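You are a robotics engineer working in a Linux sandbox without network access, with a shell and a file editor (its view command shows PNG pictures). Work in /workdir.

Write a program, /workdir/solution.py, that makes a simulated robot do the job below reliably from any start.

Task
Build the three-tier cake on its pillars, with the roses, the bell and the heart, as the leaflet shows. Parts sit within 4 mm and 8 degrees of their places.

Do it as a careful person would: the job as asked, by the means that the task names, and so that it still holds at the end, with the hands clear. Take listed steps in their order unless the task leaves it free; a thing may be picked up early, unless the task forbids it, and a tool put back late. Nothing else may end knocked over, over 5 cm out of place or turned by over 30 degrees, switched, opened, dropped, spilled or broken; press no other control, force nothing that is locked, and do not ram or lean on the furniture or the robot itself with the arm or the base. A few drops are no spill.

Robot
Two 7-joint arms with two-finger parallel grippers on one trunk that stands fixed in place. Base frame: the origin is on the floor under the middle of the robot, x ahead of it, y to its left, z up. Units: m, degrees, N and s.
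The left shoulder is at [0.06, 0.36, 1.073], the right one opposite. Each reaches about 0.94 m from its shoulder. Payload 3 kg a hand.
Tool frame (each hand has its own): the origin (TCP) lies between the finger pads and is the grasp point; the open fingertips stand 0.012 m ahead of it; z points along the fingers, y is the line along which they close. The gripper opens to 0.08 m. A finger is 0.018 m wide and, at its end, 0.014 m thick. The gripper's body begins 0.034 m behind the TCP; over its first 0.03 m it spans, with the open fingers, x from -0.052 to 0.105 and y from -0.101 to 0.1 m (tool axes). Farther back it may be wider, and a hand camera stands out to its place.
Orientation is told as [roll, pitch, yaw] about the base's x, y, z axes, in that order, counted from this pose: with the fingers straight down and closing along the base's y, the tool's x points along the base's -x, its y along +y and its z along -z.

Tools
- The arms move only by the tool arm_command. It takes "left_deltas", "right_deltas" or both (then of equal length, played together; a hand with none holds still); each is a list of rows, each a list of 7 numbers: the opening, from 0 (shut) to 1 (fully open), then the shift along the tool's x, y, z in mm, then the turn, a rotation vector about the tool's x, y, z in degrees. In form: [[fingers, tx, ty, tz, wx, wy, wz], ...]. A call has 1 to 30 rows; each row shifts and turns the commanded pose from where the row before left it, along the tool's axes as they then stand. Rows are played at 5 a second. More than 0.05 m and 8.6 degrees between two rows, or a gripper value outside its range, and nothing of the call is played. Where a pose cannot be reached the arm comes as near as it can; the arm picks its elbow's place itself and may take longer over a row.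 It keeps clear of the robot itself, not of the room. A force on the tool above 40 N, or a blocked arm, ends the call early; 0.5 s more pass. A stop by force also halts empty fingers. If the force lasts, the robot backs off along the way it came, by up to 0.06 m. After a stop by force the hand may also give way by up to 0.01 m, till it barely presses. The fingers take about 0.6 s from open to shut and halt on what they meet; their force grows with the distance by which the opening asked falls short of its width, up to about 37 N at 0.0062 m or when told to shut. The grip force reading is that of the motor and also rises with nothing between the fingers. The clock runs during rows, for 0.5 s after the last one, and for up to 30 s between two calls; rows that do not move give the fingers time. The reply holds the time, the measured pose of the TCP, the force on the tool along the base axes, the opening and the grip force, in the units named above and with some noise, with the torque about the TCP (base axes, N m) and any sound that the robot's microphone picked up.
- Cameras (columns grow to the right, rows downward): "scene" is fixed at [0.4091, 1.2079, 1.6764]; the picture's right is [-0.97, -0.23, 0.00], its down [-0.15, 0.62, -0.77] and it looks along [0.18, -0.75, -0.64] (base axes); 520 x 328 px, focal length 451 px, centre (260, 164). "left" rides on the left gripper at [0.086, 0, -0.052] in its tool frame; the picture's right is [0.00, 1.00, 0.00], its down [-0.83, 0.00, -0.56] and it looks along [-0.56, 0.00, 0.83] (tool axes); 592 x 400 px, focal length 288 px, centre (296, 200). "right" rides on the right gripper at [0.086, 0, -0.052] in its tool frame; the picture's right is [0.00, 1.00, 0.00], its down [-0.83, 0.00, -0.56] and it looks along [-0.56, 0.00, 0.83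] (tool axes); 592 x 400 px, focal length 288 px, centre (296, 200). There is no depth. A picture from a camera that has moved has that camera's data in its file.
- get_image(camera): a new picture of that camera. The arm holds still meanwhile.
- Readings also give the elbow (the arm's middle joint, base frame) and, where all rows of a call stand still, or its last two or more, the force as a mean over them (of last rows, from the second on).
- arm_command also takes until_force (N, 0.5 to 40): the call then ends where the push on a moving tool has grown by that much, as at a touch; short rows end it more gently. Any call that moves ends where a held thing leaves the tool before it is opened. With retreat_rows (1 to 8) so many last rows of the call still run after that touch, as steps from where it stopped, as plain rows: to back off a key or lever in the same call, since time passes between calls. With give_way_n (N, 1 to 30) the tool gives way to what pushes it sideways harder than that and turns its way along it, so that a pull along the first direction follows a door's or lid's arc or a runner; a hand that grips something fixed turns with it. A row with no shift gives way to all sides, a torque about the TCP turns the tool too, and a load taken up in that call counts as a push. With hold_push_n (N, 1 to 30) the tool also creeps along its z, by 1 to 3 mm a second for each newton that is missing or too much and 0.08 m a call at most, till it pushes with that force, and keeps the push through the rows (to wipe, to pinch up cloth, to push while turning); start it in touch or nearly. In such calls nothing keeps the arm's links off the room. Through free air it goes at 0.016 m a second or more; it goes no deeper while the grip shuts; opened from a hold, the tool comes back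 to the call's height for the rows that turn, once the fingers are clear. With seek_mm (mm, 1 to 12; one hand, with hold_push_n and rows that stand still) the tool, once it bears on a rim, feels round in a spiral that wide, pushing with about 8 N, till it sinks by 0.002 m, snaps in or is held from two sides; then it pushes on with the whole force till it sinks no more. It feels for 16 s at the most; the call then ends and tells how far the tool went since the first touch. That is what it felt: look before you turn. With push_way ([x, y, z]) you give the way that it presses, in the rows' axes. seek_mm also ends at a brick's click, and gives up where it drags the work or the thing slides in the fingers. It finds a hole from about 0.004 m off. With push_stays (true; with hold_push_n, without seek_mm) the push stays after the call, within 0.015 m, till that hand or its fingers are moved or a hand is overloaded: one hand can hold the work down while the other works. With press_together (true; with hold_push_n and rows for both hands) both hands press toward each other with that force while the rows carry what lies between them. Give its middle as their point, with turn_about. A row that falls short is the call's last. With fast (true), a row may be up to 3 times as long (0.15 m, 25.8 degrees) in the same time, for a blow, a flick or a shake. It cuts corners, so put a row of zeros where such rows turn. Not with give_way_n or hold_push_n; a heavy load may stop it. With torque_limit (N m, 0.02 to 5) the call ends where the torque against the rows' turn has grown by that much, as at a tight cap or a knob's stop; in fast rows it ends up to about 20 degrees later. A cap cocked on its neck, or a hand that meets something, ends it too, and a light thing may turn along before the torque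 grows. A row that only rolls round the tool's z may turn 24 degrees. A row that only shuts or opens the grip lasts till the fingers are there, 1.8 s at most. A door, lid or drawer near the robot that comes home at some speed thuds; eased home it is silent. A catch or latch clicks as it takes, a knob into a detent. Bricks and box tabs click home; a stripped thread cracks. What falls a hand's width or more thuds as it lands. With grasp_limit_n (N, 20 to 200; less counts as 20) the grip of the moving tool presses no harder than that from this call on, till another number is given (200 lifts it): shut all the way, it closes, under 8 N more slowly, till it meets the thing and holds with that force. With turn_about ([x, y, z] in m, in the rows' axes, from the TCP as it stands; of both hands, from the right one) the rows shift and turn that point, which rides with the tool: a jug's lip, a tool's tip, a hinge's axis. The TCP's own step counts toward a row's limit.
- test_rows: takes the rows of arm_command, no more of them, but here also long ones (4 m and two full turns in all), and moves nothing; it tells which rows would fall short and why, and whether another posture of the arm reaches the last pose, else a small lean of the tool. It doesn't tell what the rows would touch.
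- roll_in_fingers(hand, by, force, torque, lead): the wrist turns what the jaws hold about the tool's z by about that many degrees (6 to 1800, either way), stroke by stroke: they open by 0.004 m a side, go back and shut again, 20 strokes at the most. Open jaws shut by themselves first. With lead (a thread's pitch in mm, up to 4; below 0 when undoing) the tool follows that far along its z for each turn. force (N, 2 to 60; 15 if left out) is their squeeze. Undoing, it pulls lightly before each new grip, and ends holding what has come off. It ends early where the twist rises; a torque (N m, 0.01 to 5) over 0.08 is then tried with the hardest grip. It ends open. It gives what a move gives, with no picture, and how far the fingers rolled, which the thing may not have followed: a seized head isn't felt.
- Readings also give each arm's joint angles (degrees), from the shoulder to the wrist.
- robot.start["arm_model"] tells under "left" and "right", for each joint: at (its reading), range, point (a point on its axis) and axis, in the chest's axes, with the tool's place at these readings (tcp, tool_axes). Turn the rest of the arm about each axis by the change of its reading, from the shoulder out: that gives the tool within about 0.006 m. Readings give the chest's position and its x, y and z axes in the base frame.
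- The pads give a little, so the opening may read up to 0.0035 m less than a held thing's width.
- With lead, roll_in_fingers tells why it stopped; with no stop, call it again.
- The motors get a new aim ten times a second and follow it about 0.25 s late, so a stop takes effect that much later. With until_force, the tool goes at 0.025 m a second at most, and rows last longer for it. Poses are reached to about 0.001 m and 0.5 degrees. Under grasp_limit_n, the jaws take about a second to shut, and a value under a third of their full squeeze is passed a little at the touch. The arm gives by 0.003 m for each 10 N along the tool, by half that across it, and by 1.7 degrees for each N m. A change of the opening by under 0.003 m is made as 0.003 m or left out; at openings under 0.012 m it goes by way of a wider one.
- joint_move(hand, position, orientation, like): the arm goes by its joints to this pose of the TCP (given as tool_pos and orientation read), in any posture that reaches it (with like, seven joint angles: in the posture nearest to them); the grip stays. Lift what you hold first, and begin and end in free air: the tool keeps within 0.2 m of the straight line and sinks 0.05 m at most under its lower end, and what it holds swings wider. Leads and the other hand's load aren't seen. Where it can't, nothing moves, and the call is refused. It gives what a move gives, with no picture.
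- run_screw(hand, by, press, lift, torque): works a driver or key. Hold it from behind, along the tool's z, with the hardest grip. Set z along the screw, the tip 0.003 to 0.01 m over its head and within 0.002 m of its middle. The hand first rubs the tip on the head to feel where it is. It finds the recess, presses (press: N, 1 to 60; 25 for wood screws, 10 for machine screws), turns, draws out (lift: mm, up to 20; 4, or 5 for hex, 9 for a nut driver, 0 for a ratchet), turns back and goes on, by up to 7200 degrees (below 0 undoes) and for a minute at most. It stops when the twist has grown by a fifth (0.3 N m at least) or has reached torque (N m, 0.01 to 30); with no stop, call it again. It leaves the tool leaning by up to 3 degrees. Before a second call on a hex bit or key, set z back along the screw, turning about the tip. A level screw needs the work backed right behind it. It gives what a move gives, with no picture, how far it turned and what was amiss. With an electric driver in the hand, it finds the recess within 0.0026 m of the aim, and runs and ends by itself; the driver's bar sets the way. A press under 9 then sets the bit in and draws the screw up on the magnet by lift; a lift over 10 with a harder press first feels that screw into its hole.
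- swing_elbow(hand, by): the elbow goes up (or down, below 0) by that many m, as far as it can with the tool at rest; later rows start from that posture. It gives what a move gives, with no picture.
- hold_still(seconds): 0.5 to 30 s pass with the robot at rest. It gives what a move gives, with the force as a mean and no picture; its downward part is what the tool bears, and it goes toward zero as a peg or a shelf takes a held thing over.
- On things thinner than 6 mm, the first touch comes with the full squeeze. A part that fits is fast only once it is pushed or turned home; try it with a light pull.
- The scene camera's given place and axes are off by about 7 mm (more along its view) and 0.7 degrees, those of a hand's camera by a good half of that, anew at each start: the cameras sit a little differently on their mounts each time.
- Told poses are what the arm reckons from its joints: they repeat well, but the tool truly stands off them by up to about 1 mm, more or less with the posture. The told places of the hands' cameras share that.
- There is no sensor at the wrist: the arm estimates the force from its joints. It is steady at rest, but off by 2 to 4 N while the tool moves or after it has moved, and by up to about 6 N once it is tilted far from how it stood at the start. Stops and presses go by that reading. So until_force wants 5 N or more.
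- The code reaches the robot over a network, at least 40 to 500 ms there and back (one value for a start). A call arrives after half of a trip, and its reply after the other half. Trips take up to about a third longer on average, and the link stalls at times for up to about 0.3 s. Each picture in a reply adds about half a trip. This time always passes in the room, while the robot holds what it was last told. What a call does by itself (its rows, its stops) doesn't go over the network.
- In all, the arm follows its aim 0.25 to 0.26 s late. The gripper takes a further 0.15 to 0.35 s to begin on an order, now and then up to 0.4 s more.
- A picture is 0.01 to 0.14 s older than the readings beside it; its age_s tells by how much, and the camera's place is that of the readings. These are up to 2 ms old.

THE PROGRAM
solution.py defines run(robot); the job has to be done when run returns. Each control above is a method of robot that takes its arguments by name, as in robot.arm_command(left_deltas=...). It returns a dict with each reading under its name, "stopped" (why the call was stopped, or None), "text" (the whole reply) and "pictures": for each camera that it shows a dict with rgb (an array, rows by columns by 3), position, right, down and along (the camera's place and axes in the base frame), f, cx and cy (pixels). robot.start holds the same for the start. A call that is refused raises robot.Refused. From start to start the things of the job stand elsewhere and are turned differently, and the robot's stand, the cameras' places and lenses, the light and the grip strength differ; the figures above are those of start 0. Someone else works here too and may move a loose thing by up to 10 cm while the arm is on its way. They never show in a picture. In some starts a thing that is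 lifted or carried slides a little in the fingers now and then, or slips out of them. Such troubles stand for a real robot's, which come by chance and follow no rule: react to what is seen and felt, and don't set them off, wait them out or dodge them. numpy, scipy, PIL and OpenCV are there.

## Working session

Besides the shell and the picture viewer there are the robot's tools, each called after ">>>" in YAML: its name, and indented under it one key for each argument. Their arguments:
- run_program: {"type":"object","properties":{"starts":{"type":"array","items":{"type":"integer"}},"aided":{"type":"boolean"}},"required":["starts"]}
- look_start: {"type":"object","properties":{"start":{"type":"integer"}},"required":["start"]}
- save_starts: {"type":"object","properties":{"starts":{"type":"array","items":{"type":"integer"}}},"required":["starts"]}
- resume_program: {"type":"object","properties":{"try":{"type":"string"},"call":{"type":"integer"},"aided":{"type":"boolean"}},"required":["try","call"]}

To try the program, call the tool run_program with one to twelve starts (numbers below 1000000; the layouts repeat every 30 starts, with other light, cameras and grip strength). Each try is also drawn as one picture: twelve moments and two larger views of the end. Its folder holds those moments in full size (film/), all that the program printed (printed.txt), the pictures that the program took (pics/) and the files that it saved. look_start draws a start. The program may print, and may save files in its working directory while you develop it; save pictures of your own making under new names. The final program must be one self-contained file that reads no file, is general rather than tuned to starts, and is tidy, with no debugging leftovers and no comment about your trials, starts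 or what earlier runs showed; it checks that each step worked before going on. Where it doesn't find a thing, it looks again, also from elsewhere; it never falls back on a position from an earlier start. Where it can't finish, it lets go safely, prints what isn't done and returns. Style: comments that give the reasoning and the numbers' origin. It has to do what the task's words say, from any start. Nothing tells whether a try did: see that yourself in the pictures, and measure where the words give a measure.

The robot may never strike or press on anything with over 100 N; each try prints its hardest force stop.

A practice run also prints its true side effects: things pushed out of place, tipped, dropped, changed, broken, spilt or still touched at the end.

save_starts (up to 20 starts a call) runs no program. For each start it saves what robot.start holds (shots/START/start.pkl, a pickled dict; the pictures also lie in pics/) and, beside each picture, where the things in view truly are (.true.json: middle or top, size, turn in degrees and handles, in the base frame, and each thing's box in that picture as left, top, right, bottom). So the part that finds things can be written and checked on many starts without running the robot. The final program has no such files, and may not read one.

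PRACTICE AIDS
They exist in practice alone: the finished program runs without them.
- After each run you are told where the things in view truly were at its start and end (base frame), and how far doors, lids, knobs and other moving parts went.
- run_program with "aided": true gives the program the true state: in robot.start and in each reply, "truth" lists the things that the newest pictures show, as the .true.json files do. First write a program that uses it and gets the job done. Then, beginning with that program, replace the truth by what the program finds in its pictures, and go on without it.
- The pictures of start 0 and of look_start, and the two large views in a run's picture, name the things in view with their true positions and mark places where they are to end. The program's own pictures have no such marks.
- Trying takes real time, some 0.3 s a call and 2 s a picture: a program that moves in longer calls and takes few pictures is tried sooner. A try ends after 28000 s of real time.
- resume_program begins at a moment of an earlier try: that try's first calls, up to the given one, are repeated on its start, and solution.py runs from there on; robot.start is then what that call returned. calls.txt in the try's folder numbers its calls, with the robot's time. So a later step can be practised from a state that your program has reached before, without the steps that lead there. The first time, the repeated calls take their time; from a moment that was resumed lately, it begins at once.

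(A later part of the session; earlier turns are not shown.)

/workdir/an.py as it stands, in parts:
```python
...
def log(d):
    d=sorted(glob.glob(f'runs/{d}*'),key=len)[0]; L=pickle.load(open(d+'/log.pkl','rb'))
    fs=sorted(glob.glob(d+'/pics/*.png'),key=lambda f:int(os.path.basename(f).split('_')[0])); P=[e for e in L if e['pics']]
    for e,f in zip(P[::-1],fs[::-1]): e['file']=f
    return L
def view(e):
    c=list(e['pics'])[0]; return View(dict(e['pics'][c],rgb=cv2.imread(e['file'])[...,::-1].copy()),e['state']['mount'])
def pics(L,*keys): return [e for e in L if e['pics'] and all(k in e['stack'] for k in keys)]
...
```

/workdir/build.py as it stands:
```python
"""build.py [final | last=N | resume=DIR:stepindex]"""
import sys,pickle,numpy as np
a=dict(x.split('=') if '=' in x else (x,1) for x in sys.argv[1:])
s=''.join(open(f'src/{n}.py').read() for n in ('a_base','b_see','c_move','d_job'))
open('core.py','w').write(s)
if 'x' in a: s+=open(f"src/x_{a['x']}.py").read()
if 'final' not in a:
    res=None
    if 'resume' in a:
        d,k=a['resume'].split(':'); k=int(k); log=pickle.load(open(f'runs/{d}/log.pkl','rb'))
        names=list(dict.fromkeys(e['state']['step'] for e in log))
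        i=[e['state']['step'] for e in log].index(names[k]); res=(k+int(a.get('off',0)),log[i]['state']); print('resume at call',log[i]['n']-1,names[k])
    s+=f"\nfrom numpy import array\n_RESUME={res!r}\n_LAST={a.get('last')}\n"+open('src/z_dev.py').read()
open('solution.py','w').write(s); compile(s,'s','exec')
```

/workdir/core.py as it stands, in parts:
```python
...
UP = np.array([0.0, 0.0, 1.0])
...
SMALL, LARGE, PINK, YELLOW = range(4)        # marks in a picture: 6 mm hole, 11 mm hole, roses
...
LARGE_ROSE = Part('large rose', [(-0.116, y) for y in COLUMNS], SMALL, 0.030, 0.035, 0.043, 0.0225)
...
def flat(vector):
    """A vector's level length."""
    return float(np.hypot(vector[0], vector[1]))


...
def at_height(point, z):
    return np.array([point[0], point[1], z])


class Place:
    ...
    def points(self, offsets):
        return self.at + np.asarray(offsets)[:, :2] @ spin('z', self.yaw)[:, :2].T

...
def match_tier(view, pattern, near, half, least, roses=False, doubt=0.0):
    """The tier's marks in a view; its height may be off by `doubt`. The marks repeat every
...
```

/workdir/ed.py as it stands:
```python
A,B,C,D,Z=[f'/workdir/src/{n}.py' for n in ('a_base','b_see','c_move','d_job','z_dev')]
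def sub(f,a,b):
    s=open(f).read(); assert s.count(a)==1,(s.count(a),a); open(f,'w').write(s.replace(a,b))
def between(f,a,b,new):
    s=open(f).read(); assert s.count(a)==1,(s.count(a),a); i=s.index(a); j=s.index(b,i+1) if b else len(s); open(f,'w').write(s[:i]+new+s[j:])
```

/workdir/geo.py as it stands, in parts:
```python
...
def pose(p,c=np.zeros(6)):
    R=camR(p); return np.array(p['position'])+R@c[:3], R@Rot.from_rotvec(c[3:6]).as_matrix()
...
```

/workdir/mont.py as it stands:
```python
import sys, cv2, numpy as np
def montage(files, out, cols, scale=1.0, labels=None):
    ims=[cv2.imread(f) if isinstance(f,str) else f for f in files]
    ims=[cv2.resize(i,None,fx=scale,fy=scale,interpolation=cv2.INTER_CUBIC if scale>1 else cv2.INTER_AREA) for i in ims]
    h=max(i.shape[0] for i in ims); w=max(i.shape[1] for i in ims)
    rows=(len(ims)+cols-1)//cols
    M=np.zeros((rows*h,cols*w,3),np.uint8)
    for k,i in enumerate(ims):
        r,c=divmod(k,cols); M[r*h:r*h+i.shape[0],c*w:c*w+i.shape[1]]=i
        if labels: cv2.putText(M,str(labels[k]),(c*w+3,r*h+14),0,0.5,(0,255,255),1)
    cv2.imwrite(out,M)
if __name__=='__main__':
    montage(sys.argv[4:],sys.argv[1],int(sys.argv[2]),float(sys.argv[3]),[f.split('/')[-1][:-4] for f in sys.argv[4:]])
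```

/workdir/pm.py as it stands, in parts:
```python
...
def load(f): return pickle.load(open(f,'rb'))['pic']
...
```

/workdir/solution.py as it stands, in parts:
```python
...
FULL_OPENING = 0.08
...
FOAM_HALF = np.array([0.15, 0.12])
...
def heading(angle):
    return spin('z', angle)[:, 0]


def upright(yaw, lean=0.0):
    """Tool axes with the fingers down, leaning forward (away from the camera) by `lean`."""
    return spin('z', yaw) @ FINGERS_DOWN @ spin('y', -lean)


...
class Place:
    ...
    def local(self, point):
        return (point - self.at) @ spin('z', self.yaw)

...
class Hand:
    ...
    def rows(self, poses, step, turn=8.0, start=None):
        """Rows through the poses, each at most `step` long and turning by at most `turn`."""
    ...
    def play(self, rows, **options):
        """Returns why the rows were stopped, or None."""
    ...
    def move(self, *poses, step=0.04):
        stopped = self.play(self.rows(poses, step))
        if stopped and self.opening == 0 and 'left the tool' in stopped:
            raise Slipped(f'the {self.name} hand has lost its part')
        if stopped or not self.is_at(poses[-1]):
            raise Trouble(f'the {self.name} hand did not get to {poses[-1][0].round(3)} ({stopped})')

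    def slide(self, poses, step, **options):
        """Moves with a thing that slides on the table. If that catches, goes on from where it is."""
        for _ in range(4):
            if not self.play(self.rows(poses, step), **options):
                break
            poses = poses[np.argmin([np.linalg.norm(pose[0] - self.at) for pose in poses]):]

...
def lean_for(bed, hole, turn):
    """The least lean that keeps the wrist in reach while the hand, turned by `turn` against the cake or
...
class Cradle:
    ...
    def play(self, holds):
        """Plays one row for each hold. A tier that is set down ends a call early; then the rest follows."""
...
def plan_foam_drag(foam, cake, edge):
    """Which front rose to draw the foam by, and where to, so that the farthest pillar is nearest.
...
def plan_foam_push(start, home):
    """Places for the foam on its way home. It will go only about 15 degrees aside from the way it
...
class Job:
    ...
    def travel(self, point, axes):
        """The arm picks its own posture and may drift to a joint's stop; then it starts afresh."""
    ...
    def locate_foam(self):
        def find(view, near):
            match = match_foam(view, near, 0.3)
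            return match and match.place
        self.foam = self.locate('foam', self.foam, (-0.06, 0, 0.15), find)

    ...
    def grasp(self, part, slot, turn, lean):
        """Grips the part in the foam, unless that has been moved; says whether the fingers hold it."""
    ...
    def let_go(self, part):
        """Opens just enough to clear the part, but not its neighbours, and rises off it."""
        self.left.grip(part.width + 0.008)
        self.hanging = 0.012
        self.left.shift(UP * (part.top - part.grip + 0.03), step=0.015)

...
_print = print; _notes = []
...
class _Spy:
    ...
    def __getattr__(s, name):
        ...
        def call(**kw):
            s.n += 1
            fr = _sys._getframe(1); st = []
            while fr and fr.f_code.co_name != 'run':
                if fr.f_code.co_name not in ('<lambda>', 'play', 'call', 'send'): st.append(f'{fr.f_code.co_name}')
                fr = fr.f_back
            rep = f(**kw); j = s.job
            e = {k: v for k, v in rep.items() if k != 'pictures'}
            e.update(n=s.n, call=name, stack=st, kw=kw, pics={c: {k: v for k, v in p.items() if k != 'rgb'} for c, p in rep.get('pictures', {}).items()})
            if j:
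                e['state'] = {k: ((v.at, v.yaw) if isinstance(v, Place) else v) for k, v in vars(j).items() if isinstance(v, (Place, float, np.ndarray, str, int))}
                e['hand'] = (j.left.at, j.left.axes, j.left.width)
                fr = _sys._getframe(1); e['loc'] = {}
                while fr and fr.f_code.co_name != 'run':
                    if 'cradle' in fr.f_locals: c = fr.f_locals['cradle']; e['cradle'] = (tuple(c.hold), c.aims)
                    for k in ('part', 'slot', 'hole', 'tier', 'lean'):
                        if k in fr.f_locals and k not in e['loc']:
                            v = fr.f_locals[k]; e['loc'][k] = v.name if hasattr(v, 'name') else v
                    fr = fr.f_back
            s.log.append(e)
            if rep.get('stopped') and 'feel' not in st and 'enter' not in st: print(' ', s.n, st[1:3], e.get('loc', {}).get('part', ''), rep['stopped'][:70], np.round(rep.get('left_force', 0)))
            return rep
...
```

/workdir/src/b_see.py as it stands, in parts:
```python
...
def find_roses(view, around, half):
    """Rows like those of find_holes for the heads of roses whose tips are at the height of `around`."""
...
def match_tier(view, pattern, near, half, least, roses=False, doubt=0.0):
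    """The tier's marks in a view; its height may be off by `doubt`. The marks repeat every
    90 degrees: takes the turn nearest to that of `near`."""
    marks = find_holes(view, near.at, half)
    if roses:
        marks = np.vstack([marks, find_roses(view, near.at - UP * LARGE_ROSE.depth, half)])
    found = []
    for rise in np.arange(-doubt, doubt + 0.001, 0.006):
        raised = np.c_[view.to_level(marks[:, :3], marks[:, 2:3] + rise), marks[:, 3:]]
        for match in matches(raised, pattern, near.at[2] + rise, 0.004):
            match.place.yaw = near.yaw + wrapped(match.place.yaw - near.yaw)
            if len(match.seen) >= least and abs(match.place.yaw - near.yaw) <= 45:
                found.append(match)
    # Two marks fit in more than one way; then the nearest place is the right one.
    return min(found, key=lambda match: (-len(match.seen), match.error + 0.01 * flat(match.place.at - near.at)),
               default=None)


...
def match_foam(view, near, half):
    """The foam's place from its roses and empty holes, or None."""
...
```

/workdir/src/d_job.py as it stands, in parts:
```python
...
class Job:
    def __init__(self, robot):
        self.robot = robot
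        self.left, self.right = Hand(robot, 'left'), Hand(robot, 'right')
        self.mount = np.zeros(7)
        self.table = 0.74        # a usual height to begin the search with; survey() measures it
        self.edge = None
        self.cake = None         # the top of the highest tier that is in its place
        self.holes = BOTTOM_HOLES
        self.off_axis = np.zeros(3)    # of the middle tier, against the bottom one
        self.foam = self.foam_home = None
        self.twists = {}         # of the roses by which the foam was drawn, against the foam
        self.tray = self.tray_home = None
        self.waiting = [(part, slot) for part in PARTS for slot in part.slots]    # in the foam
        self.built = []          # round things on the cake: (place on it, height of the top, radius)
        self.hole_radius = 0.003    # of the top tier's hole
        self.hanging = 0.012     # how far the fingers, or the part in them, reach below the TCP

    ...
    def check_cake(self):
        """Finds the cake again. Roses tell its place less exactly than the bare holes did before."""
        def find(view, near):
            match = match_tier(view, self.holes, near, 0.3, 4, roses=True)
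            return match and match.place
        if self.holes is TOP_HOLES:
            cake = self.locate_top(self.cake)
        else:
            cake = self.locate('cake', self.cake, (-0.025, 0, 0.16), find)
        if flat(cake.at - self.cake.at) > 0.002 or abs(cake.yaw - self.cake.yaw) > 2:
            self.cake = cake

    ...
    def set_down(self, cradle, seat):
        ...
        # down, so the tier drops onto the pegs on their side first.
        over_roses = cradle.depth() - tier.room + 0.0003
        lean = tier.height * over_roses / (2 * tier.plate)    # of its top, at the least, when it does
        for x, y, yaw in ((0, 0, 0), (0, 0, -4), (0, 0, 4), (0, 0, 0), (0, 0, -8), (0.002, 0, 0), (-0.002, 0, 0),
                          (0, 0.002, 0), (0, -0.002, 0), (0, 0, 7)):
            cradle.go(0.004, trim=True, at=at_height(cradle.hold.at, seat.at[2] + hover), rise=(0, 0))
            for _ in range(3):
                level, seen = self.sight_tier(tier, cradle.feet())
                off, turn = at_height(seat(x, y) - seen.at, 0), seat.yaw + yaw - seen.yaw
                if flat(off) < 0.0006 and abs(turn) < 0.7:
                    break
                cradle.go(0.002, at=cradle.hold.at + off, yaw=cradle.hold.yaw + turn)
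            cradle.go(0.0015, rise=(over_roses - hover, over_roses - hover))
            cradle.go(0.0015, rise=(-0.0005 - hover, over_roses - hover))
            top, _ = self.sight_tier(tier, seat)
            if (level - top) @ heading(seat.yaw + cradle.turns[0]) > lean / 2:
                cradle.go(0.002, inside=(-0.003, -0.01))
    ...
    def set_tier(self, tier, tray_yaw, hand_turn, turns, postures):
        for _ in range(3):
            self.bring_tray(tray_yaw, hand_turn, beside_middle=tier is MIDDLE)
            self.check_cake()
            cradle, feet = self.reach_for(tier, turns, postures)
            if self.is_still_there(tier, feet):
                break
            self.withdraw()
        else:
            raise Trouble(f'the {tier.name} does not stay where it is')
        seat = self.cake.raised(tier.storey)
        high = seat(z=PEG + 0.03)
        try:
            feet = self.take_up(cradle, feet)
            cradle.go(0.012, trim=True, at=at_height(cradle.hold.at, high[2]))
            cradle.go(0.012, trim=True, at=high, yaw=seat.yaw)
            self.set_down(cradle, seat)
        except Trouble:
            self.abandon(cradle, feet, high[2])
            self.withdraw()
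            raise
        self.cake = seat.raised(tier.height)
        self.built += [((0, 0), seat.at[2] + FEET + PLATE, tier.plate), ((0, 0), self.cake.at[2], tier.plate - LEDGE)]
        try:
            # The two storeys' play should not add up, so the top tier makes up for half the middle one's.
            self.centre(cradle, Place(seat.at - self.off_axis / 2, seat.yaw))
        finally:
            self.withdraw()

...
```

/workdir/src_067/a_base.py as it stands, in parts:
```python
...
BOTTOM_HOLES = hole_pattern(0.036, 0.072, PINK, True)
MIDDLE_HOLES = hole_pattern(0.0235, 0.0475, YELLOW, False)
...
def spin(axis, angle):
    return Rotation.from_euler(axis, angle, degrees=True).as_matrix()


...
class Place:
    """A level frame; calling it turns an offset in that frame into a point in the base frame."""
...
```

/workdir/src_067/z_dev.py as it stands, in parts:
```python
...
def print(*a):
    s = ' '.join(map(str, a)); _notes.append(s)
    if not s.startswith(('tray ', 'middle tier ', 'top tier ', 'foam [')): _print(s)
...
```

```bash
cd /workdir; grep -n "ROSE_MIDDLE" src/*.py | cut -c1-160; sed -n 84,96p src/a_base.py; cat > t82.py <<'E'
from an import *
import sys,core; sys.modules['solution']=core
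R={0:[],1:[]}
for d in sorted(glob.glob('runs/06[689]*/log.pkl')):
    L=log(d[5:-8])
    for e in pics(L,'check_cake','set_tier'):
        k=int('set_top_tier' in e['stack']); pat=(BOTTOM_HOLES,MIDDLE_HOLES)[k]
        near=Place(*[x for x in L if 'set_roses' in x['stack'] and (x['state']['step']=='the small roses')==bool(k)][0]['state']['cake'])
        v=view(e); m=match_tier(v,pat,near,0.3,4,roses=True)
        if not m: print(d,'none'); continue
        o=[*(spin('z',-near.yaw)@(m.place.at-near.at)*1000)[:2],m.place.yaw-near.yaw,len(m.seen)]
        for p in pat[8:12]:
            j=[i for i in range(len(m.known)) if np.allclose(m.known[i],p)]
            o+=list((spin('z',-near.yaw)@(m.seen[j[0]]-near(*p[:2]))*1000)[:2]) if j else [np.nan]*2
        R[k].append(o)
np.set_printoptions(precision=1)
for k in R:
    a=np.array(R[k]); print(k,len(a)); print(' mean',np.nanmean(a,0)); print(' sd  ',np.nanstd(a,0)); print(' max',np.sort(np.hypot(a[:,0],a[:,1]))[-6:])
print(v.at-near.at)
E
python3 t82.py
```

```text
src/a_base.py:94:ROSE_MIDDLE = {PINK: 0.0335, YELLOW: 0.031}  # the middle of a rose's head over its tip
src/b_see.py:103:        plan, grid = view.plan(view.colour(mark), Place(around + UP * ROSE_MIDDLE[mark], 0), half, 0.0008)
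SMALL_ROSE = Part('small rose', [(-0.0587, y) for y in COLUMNS], SMALL, 0.022, 0.034, 0.040, 0.022)
BELL = Part('bell', [(-0.0007, 0.062)], SMALL, 0.0213, 0.0415, 0.049, 0.0225)
HEART = Part('heart', [(-0.0007, -0.062)], SMALL, 0.006, 0.0565, 0.073, 0.022)    # gripped over its thick neck
SHORT_PILLAR = Part('short pillar', [(0.0572, y) for y in COLUMNS], LARGE, 0.017, 0.058, 0.072, 0.036)
LONG_PILLAR = Part('long pillar', [(0.1173, y) for y in COLUMNS], LARGE, 0.020, 0.074, 0.091, 0.0505)
PARTS = (LARGE_ROSE, SMALL_ROSE, BELL, HEART, SHORT_PILLAR, LONG_PILLAR)
SLOTS = np.array([(*slot, part.hole) for part in PARTS for slot in part.slots])
# Each slot shows either as a hole or, in the roses' rows, as a rose.
FOAM_MARKS = np.vstack([SLOTS, [(*slot, PINK) for slot in LARGE_ROSE.slots],
                        [(*slot, YELLOW) for slot in SMALL_ROSE.slots]])
ROSE_MIDDLE = {PINK: 0.0335, YELLOW: 0.031}  # the middle of a rose's head over its tip
# Half the outline of a stem's pointed end, as (height, radius), for each size of hole.
TIP_OUTLINE = {SMALL: [(-0.0005, 0.0006), (0.0023, 0.0025), (0.009, 0.0025)],
0 36
 mean [ 1.  -0.1 -0.   4.   1.3 -0.1  1.   0.6  0.9 -0.9  0.7 -0. ]
 sd   [0.4 0.4 0.1 0.  0.7 0.5 0.4 0.5 0.5 0.4 0.4 0.5]
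 max [1.5 1.6 1.6 1.6 1.9 2.4]
1 35
 mean [ 1.7 -0.4 -0.3  4.   1.8 -0.7  1.8  0.1  1.5 -0.9  1.8 -0.2]
 sd   [0.8 0.7 0.5 0.  0.8 0.8 0.8 0.9 0.9 0.7 0.8 0.8]
 max [2.6 2.8 2.8 2.9 3.  3.5]
[-0.1  0.   0.2]
```

```bash
cd /workdir; sed -n '/^def match_foam/,/^def /p' src/b_see.py | head -30; cat > t83.py <<'E'
from an import *
import sys,core; sys.modules['solution']=core
R={PINK:[],YELLOW:[]}
for d in sorted(glob.glob('runs/06[689]*/log.pkl')):
    L=log(d[5:-8])
    for e in pics(L,'locate_foam','take')[:9:4]:
        near=Place(*e['state']['foam']); v=view(e)
        m=match_foam(v,near,0.3)
        if not m: continue
        h=m.known[:,2]<PINK
        if h.sum()<2: print('few',h.sum()); continue
        p=m.seen[h,:2].mean(0)-m.place.points(m.known[h])[:,:2].mean(0)
        for k in R:
            for s,q in zip(m.seen,m.known):
                if q[2]==k:
                    r=s[:2]-m.place(*q[:2])[:2]-p; ray=s-v.at
                    R[k].append([*r*1000,*(ray[:2]/-ray[2])])
for k in R:
    a=np.array(R[k]).reshape(-1,4)
    if len(a): print(k,len(a),a.mean(0),a.std(0),'dz',np.sum(a[:,:2]*a[:,2:])/np.sum(a[:,2:]**2))
E
python3 t83.py | sort | uniq -c
```

```text
def match_foam(view, near, half):
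    """The foam's place from its roses and empty holes, or None."""
    marks = foam_marks(view, near.at, half)
    blue = view.colour(None)
    # The marks lie on an even grid, so a match may be off by a row or a column. The right one has
    # blue just inside the foam's outline and none well outside it.
    square = np.array([(x, y) for x in np.linspace(-1, 1, 9) for y in np.linspace(-1, 1, 9)])
    square = square[abs(square).max(1) == 1]
    best, found = 0, None
    for match in matches(marks, FOAM_MARKS, near.at[2], 0.0035)[:40]:
        inside, outside = (match.place.points(square * (FOAM_HALF + rim)) for rim in (-0.012, 0.03))
        agree = view.sample(blue, inside)[view.shows(inside)].sum() \
            - view.sample(blue, outside)[view.shows(outside)].sum()
        if len(match.seen) >= 5 and agree >= 8 and len(match.seen) + agree > best:
            best, found = len(match.seen) + agree, match
    return found


def have_moved(marks, places):
      1 2 37 [-0.5907 -1.1424  0.178  -0.495 ] [0.2673 0.5982 0.0274 0.0552] dz 1.658429725330023
      1 3 288 [-0.3628  0.2418  0.47    0.0116] [0.4014 0.8709 0.0251 0.3721] dz -0.09556607545344668
     36 few 0
```

```bash
cd /workdir; python3 - <<'E'
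from ed import *
sub(B,'''        marks = np.vstack([marks, find_roses(view, near.at - UP * LARGE_ROSE.depth, half)])
''','''        tips = near.at - UP * (LARGE_ROSE.depth - 0.002)    # against pale icing the heads seem 2 mm higher
        marks = np.vstack([marks, find_roses(view, tips, half)])
''')
sub(D,'''        """Finds the cake again. Roses tell its place less exactly than the bare holes did before."""''',
'''        """Finds the cake again. Roses tell its place only to about 1 mm, less exactly than the bare
        holes did before, so the new place counts only if it is clearly another."""''')
sub(D,"        if flat(cake.at - self.cake.at) > 0.002 or abs(cake.yaw - self.cake.yaw) > 2:",
"        if flat(cake.at - self.cake.at) > 0.003 or abs(cake.yaw - self.cake.yaw) > 2:")
sub(D,"off, turn = at_height(seat(x, y) - seen.at, 0), seat.yaw + yaw - seen.yaw",
"off, turn = at_height(seat(x, y) - self.off_axis / 2 - seen.at, 0), seat.yaw + yaw - seen.yaw")
sub(D,'''            # The two storeys' play should not add up, so the top tier makes up for half the middle one's.
''','')
sub(D,'''        self.off_axis = np.zeros(3)    # of the middle tier, against the bottom one
''','''        # Of the middle tier, against the bottom one. The top tier makes up for half of it, lest the
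        # play of the two storeys add up.
        self.off_axis = np.zeros(3)
''')
E
python3 build.py; python3 t82.py; grep -n "def have_moved" -A10 src/b_see.py
```

```text
0 36
 mean [-0.1 -0.1 -0.   4.  -0.5 -0.1 -0.1 -0.1 -0.2 -0.1  0.3  0. ]
 sd   [0.4 0.4 0.1 0.  0.7 0.5 0.4 0.5 0.5 0.4 0.3 0.5]
 max [0.8 0.8 0.9 1.  1.3 1.5]
1 35
 mean [ 0.6 -0.4 -0.2  4.   0.2 -0.7  0.7 -0.4  0.4 -0.4  1.2 -0.2]
 sd   [0.8 0.7 0.5 0.  0.8 0.8 0.8 0.9 0.9 0.7 0.8 0.8]
 max [1.6 1.7 1.8 1.8 1.9 3.1]
[-0.1  0.   0.2]
204:def have_moved(marks, places):
205-    """Whether the marks that are seen are plainly not at any of the places where they were."""
206-    gaps = np.linalg.norm(marks[:, None, :2] - places[:, :2], axis=2)
207-    return len(marks) > 1 and np.median(gaps.min(1)) > 0.005
208-
209-
210-def find_tip(view, near, hole, aside):
211-    """How far a stem's tip is above `near` and, by `aside` at most, beside it; zero if that isn't plain."""
212-    cell, side = 0.0003, np.cross(UP, near - view.at) / flat(near - view.at)
213-    grid = near + cell * (np.arange(-100, 65)[:, None, None] * UP + np.arange(-40, 41)[:, None] * side)
214-    face = np.log(view.sample(view.rgb + 10.0, grid))
```

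```bash
cd /workdir; python3 - <<'E'
from an import *
import sys,core; sys.modules['solution']=core
for d in sorted(glob.glob('runs/06[89]*/log.pkl')):
    L=pickle.load(open(d,'rb'))
    for e in L:
        if 'put_foam_back' in e['stack'] and e['stack'][0]=='slide' and e['stopped']:
            s=e['state']; print(d[5:-8],np.round(e['left_tool_pos'],4),'front-edge',round(e['left_tool_pos'][0]+0.009-s['edge'],3),'to home',round(s['foam_home'][0][0]-0.159-e['left_tool_pos'][0],3),'yaw',round(s['foam'][1],1),'j',np.round(e['left_joint angles']).astype(int),'40' if 'limit at 40' in e['stopped'] else '')
E
```

```text
068_start125 [ 0.467  -0.0742  0.7616] front-edge -0.038 to home 0.107 yaw 3.9 j [ 32  39  14 115 -18  28  62] 40
068_start126 [ 0.4969 -0.0505  0.7605] front-edge -0.007 to home 0.056 yaw -1.8 j [ 29  40  13 113 -17  29  53] 40
068_start126 [ 0.5348 -0.0632  0.7625] front-edge 0.031 to home 0.018 yaw -1.8 j [ 29  44  13 105 -16  34  50] 40
069_start126 [ 0.5194 -0.0566  0.7606] front-edge 0.015 to home 0.033 yaw -1.6 j [ 29  42  13 109 -16  32  50] 
069_start133 [ 0.5382 -0.0625  0.7615] front-edge 0.033 to home 0.031 yaw 2.1 j [ 29  44  13 104 -16  34  53] 40
069_start134 [ 0.5565 -0.0222  0.761 ] front-edge 0.05 to home 0.014 yaw -0.1 j [ 26  42  12 107 -15  32  46] 40
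069_start136 [ 0.4727 -0.0741  0.7611] front-edge -0.035 to home 0.097 yaw 1.9 j [ 31  40  15 114 -19  29  60] 
069_start138 [ 0.4902 -0.0887  0.7594] front-edge -0.015 to home 0.052 yaw 5.0 j [ 31  42  15 108 -20  32  62] 
069_start138 [ 0.5043 -0.092   0.7604] front-edge -0.001 to home 0.038 yaw 5.0 j [ 31  44  15 106 -19  33  60] 
069_start140 [ 0.481  -0.0431  0.7611] front-edge -0.027 to home 0.057 yaw -0.4 j [ 30  38  13 117 -17  27  55] 
```

```bash
cd /workdir; cat > src/x_push.py <<'E'

# ======== practice: ways of pushing the foam ========
def _push(self, z0, rise, lean, step):
    left, home = self.left, self.foam_home
    left.opening = FULL_OPENING
    start = self.foam; way = plan_foam_push(start, home)
    ahead, aside, _ = start.local(way[-1].at)
    behind = (-FOAM_HALF[0] - 0.009, np.clip(-FOAM_HALF[0] * aside / ahead, -0.04, 0.04), z0)
    self.travel(start(*behind) - 0.02 * heading(start.yaw) + 0.04 * UP, upright(start.yaw, lean))
    left.move((left.at - 0.04 * UP, left.axes))
    poses = [(place(*behind) + r * UP, upright(place.yaw, lean)) for place, r in zip(way, np.linspace(0, rise, len(way)))]
    stops = []
    for _ in range(8):
        s = left.play(left.rows(poses, step), until_force=12)
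        if not s: break
        stops.append(f"{left.at[0] + 0.009 - self.edge:.3f}{'!' * ('limit at 40' in s)}")
        poses = poses[np.argmin([np.linalg.norm(pose[0] - left.at) for pose in poses]):]
    left.shift(-0.01 * heading(way[-1].yaw)); left.shift(0.05 * UP); self.foam = way[-1]; self.locate_foam()
    return stops
def _draw(self):
    left, start = self.left, self.foam
    slot, shift = plan_foam_drag(start, self.cake.at, self.edge)
    if self.grasp(LARGE_ROSE, slot, 0, lean_for(start, slot, 0)):
        left.slide([(left.at + shift, left.axes)], 0.008); self.foam = Place(start.at + shift, start.yaw)
    self.let_go(LARGE_ROSE); self.locate_foam()
def _xsteps(self):
    def f():
        out = {}
        for k in range(3):
            for v in _WAYS:
                _draw(self); out.setdefault(v, []).append(_push(self, *v))
        for v in out: _print(v, out[v])
    return [('survey', self.survey), ('push', f)]
Job.steps = _xsteps
_WAYS = [(-0.001, 0.003, 0, 0.005), (-0.001, 0, 0, 0.005), (0.002, -0.003, 0, 0.005), (0.004, 0, 0, 0.005)]
E
python3 build.py x=push; sed -i "s/if rep.get('stopped') and 'feel' not in st/if 0 and 'feel' not in st/" solution.py
```

```text
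(no output)
```

>>> run_program:
  starts: [126,138,133]
  aided: true

```text
start 126: the program ran to its end; ended at 376 s after 232 calls; force stops 0; side effects: none; picture: runs/073_start126/film.png
truly, at the start (base frame, m): bottom cake tier middle [0.717, 0.214, 0.773], turned -99.0 degrees; middle cake tier middle [0.755, 0.588, 0.794], turned -94.0 degrees; top cake tier middle [0.883, 0.479, 0.792], turned -94.0 degrees; large sugar rose middle [0.598, -0.015, 0.766], turned -92.0 degrees; small sugar rose middle [0.655, -0.016, 0.764], turned -92.0 degrees; short pillar middle [0.771, -0.02, 0.78], turned -92.0 degrees; long pillar middle [0.831, -0.022, 0.789], turned -92.0 degrees; large sugar rose middle [0.596, -0.077, 0.766], turned -92.0 degrees; small sugar rose middle [0.653, -0.078, 0.764], turned -92.0 degrees; short pillar middle [0.769, -0.082, 0.78], turned -92.0 degrees; long pillar middle [0.829, -0.084, 0.789], turned -92.0 degrees; large sugar rose middle [0.594, -0.139, 0.766], turned -92.0 degrees; small sugar rose middle [0.651, -0.14, 0.764], turned -92.0 degrees; short pillar middle [0.767, -0.144, 0.78], turned -92.0 degrees; long pillar middle [0.827, -0.146, 0.789], turned -92.0 degrees; large sugar rose middle [0.592, -0.201, 0.766], turned -92.0 degrees
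truly, at the end (base frame, m): bottom cake tier middle [0.717, 0.214, 0.773], turned -99.0 degrees; middle cake tier middle [0.755, 0.588, 0.794], turned -94.0 degrees; top cake tier middle [0.883, 0.479, 0.792], turned -94.0 degrees; large sugar rose middle [0.59, 0.006, 0.765], turned -95.0 degrees; small sugar rose middle [0.645, 0.001, 0.764], turned -95.0 degrees; short pillar middle [0.765, -0.014, 0.78], turned -81.0 degrees; long pillar middle [0.825, -0.022, 0.789], turned -81.0 degrees; large sugar rose middle [0.582, -0.055, 0.765], turned -110.0 degrees; small sugar rose middle [0.639, -0.06, 0.764], turned -96.0 degrees; short pillar middle [0.758, -0.076, 0.78], turned -81.0 degrees; long pillar middle [0.818, -0.082, 0.789], turned -96.0 degrees; large sugar rose middle [0.576, -0.117, 0.765], turned -95.0 degrees; small sugar rose middle [0.633, -0.121, 0.764], turned -96.0 degrees; short pillar middle [0.752, -0.134, 0.78], turned -85.0 degrees; long pillar middle [0.806, -0.136, 0.789], turned -97.0 degrees; large sugar rose middle [0.57, -0.179, 0.765], turned -96.0 degrees
(-0.001, 0.003, 0, 0.005) [[], [], []]
(-0.001, 0, 0, 0.005) [[], [], []]
(0.002, -0.003, 0, 0.005) [[], [], []]
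(0.004, 0, 0, 0.005) [[], [], []]
The cake is built.
calls 232

start 138: the program ran to its end; ended at 387 s after 249 calls; force stops 0; side effects: none; picture: runs/073_start138/film.png
truly, at the start (base frame, m): bottom cake tier middle [0.729, 0.215, 0.773], turned -87.0 degrees; middle cake tier middle [0.782, 0.604, 0.794], turned -107.0 degrees; top cake tier middle [0.883, 0.47, 0.792], turned -107.0 degrees; large sugar rose middle [0.579, -0.046, 0.766], turned -85.0 degrees; small sugar rose middle [0.636, -0.041, 0.764], turned -85.0 degrees; short pillar middle [0.751, -0.031, 0.78], turned -85.0 degrees; long pillar middle [0.811, -0.026, 0.789], turned -85.0 degrees; large sugar rose middle [0.584, -0.108, 0.766], turned -85.0 degrees; small sugar rose middle [0.641, -0.103, 0.764], turned -85.0 degrees; short pillar middle [0.756, -0.093, 0.78], turned -85.0 degrees; long pillar middle [0.816, -0.088, 0.789], turned -85.0 degrees; large sugar rose middle [0.589, -0.17, 0.766], turned -85.0 degrees; small sugar rose middle [0.646, -0.164, 0.764], turned -85.0 degrees; short pillar middle [0.762, -0.155, 0.78], turned -85.0 degrees; long pillar middle [0.821, -0.15, 0.789], turned -85.0 degrees; large sugar rose middle [0.594, -0.232, 0.766], turned -85.0 degrees
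truly, at the end (base frame, m): bottom cake tier middle [0.729, 0.215, 0.773], turned -87.0 degrees; middle cake tier middle [0.782, 0.604, 0.794], turned -107.0 degrees; top cake tier middle [0.883, 0.47, 0.792], turned -107.0 degrees; large sugar rose middle [0.569, -0.028, 0.765], turned -85.0 degrees; small sugar rose middle [0.626, -0.024, 0.764], turned -84.0 degrees; short pillar middle [0.744, -0.022, 0.78], turned -72.0 degrees; long pillar middle [0.796, -0.012, 0.789], turned -103.0 degrees; large sugar rose middle [0.57, -0.09, 0.765], turned -102.0 degrees; small sugar rose middle [0.627, -0.087, 0.764], turned -87.0 degrees; short pillar middle [0.746, -0.084, 0.78], turned -79.0 degrees; long pillar middle [0.808, -0.083, 0.789], turned -72.0 degrees; large sugar rose middle [0.573, -0.152, 0.765], turned -87.0 degrees; small sugar rose middle [0.63, -0.149, 0.764], turned -86.0 degrees; short pillar middle [0.746, -0.143, 0.78], turned -83.0 degrees; long pillar middle [0.811, -0.145, 0.789], turned -72.0 degrees; large sugar rose middle [0.577, -0.212, 0.765], turned -92.0 degrees
(-0.001, 0.003, 0, 0.005) [[], ['-0.072'], []]
(-0.001, 0, 0, 0.005) [[], [], []]
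(0.002, -0.003, 0, 0.005) [['-0.078'], ['-0.025'], ['-0.035', '0.017', '0.018']]
(0.004, 0, 0, 0.005) [[], ['-0.051'], []]
The cake is built.
calls 249

start 133: the program ran to its end; ended at 491 s after 242 calls; force stops 0; side effects: none; picture: runs/073_start133/film.png
truly, at the start (base frame, m): bottom cake tier middle [0.719, 0.188, 0.773], turned -96.0 degrees; middle cake tier middle [0.728, 0.597, 0.794], turned -87.0 degrees; top cake tier middle [0.868, 0.503, 0.792], turned -87.0 degrees; large sugar rose middle [0.608, -0.011, 0.766], turned -88.0 degrees; small sugar rose middle [0.665, -0.009, 0.764], turned -88.0 degrees; short pillar middle [0.781, -0.006, 0.78], turned -88.0 degrees; long pillar middle [0.841, -0.004, 0.789], turned -88.0 degrees; large sugar rose middle [0.61, -0.073, 0.766], turned -88.0 degrees; small sugar rose middle [0.667, -0.071, 0.764], turned -88.0 degrees; short pillar middle [0.783, -0.068, 0.78], turned -88.0 degrees; long pillar middle [0.843, -0.066, 0.789], turned -88.0 degrees; large sugar rose middle [0.612, -0.135, 0.766], turned -88.0 degrees; small sugar rose middle [0.669, -0.133, 0.764], turned -88.0 degrees; short pillar middle [0.785, -0.13, 0.78], turned -88.0 degrees; long pillar middle [0.845, -0.128, 0.789], turned -88.0 degrees; large sugar rose middle [0.614, -0.197, 0.766], turned -88.0 degrees
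truly, at the end (base frame, m): bottom cake tier middle [0.719, 0.188, 0.773], turned -96.0 degrees; middle cake tier middle [0.728, 0.597, 0.794], turned -87.0 degrees; top cake tier middle [0.868, 0.503, 0.792], turned -87.0 degrees; large sugar rose middle [0.599, -0.01, 0.765], turned -88.0 degrees; small sugar rose middle [0.658, -0.008, 0.764], turned -82.0 degrees; short pillar middle [0.776, -0.007, 0.78], turned -73.0 degrees; long pillar middle [0.828, 0.002, 0.789], turned -104.0 degrees; large sugar rose middle [0.6, -0.072, 0.765], turned -73.0 degrees; small sugar rose middle [0.659, -0.07, 0.764], turned -88.0 degrees; short pillar middle [0.778, -0.069, 0.78], turned -73.0 degrees; long pillar middle [0.83, -0.06, 0.789], turned -102.0 degrees; large sugar rose middle [0.602, -0.134, 0.765], turned -73.0 degrees; small sugar rose middle [0.659, -0.132, 0.764], turned -88.0 degrees; short pillar middle [0.78, -0.131, 0.78], turned -74.0 degrees; long pillar middle [0.832, -0.123, 0.789], turned -95.0 degrees; large sugar rose middle [0.606, -0.195, 0.765], turned -92.0 degrees
(-0.001, 0.003, 0, 0.005) [[], [], []]
(-0.001, 0, 0, 0.005) [['-0.043', '-0.025'], ['-0.039'], ['-0.035']]
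(0.002, -0.003, 0, 0.005) [[], [], []]
(0.004, 0, 0, 0.005) [[], [], ['-0.003', '0.029']]
The cake is built.
calls 242
```

```bash
cd /workdir; python3 build.py; cp -r src src_074
```

```text
(no output)
```

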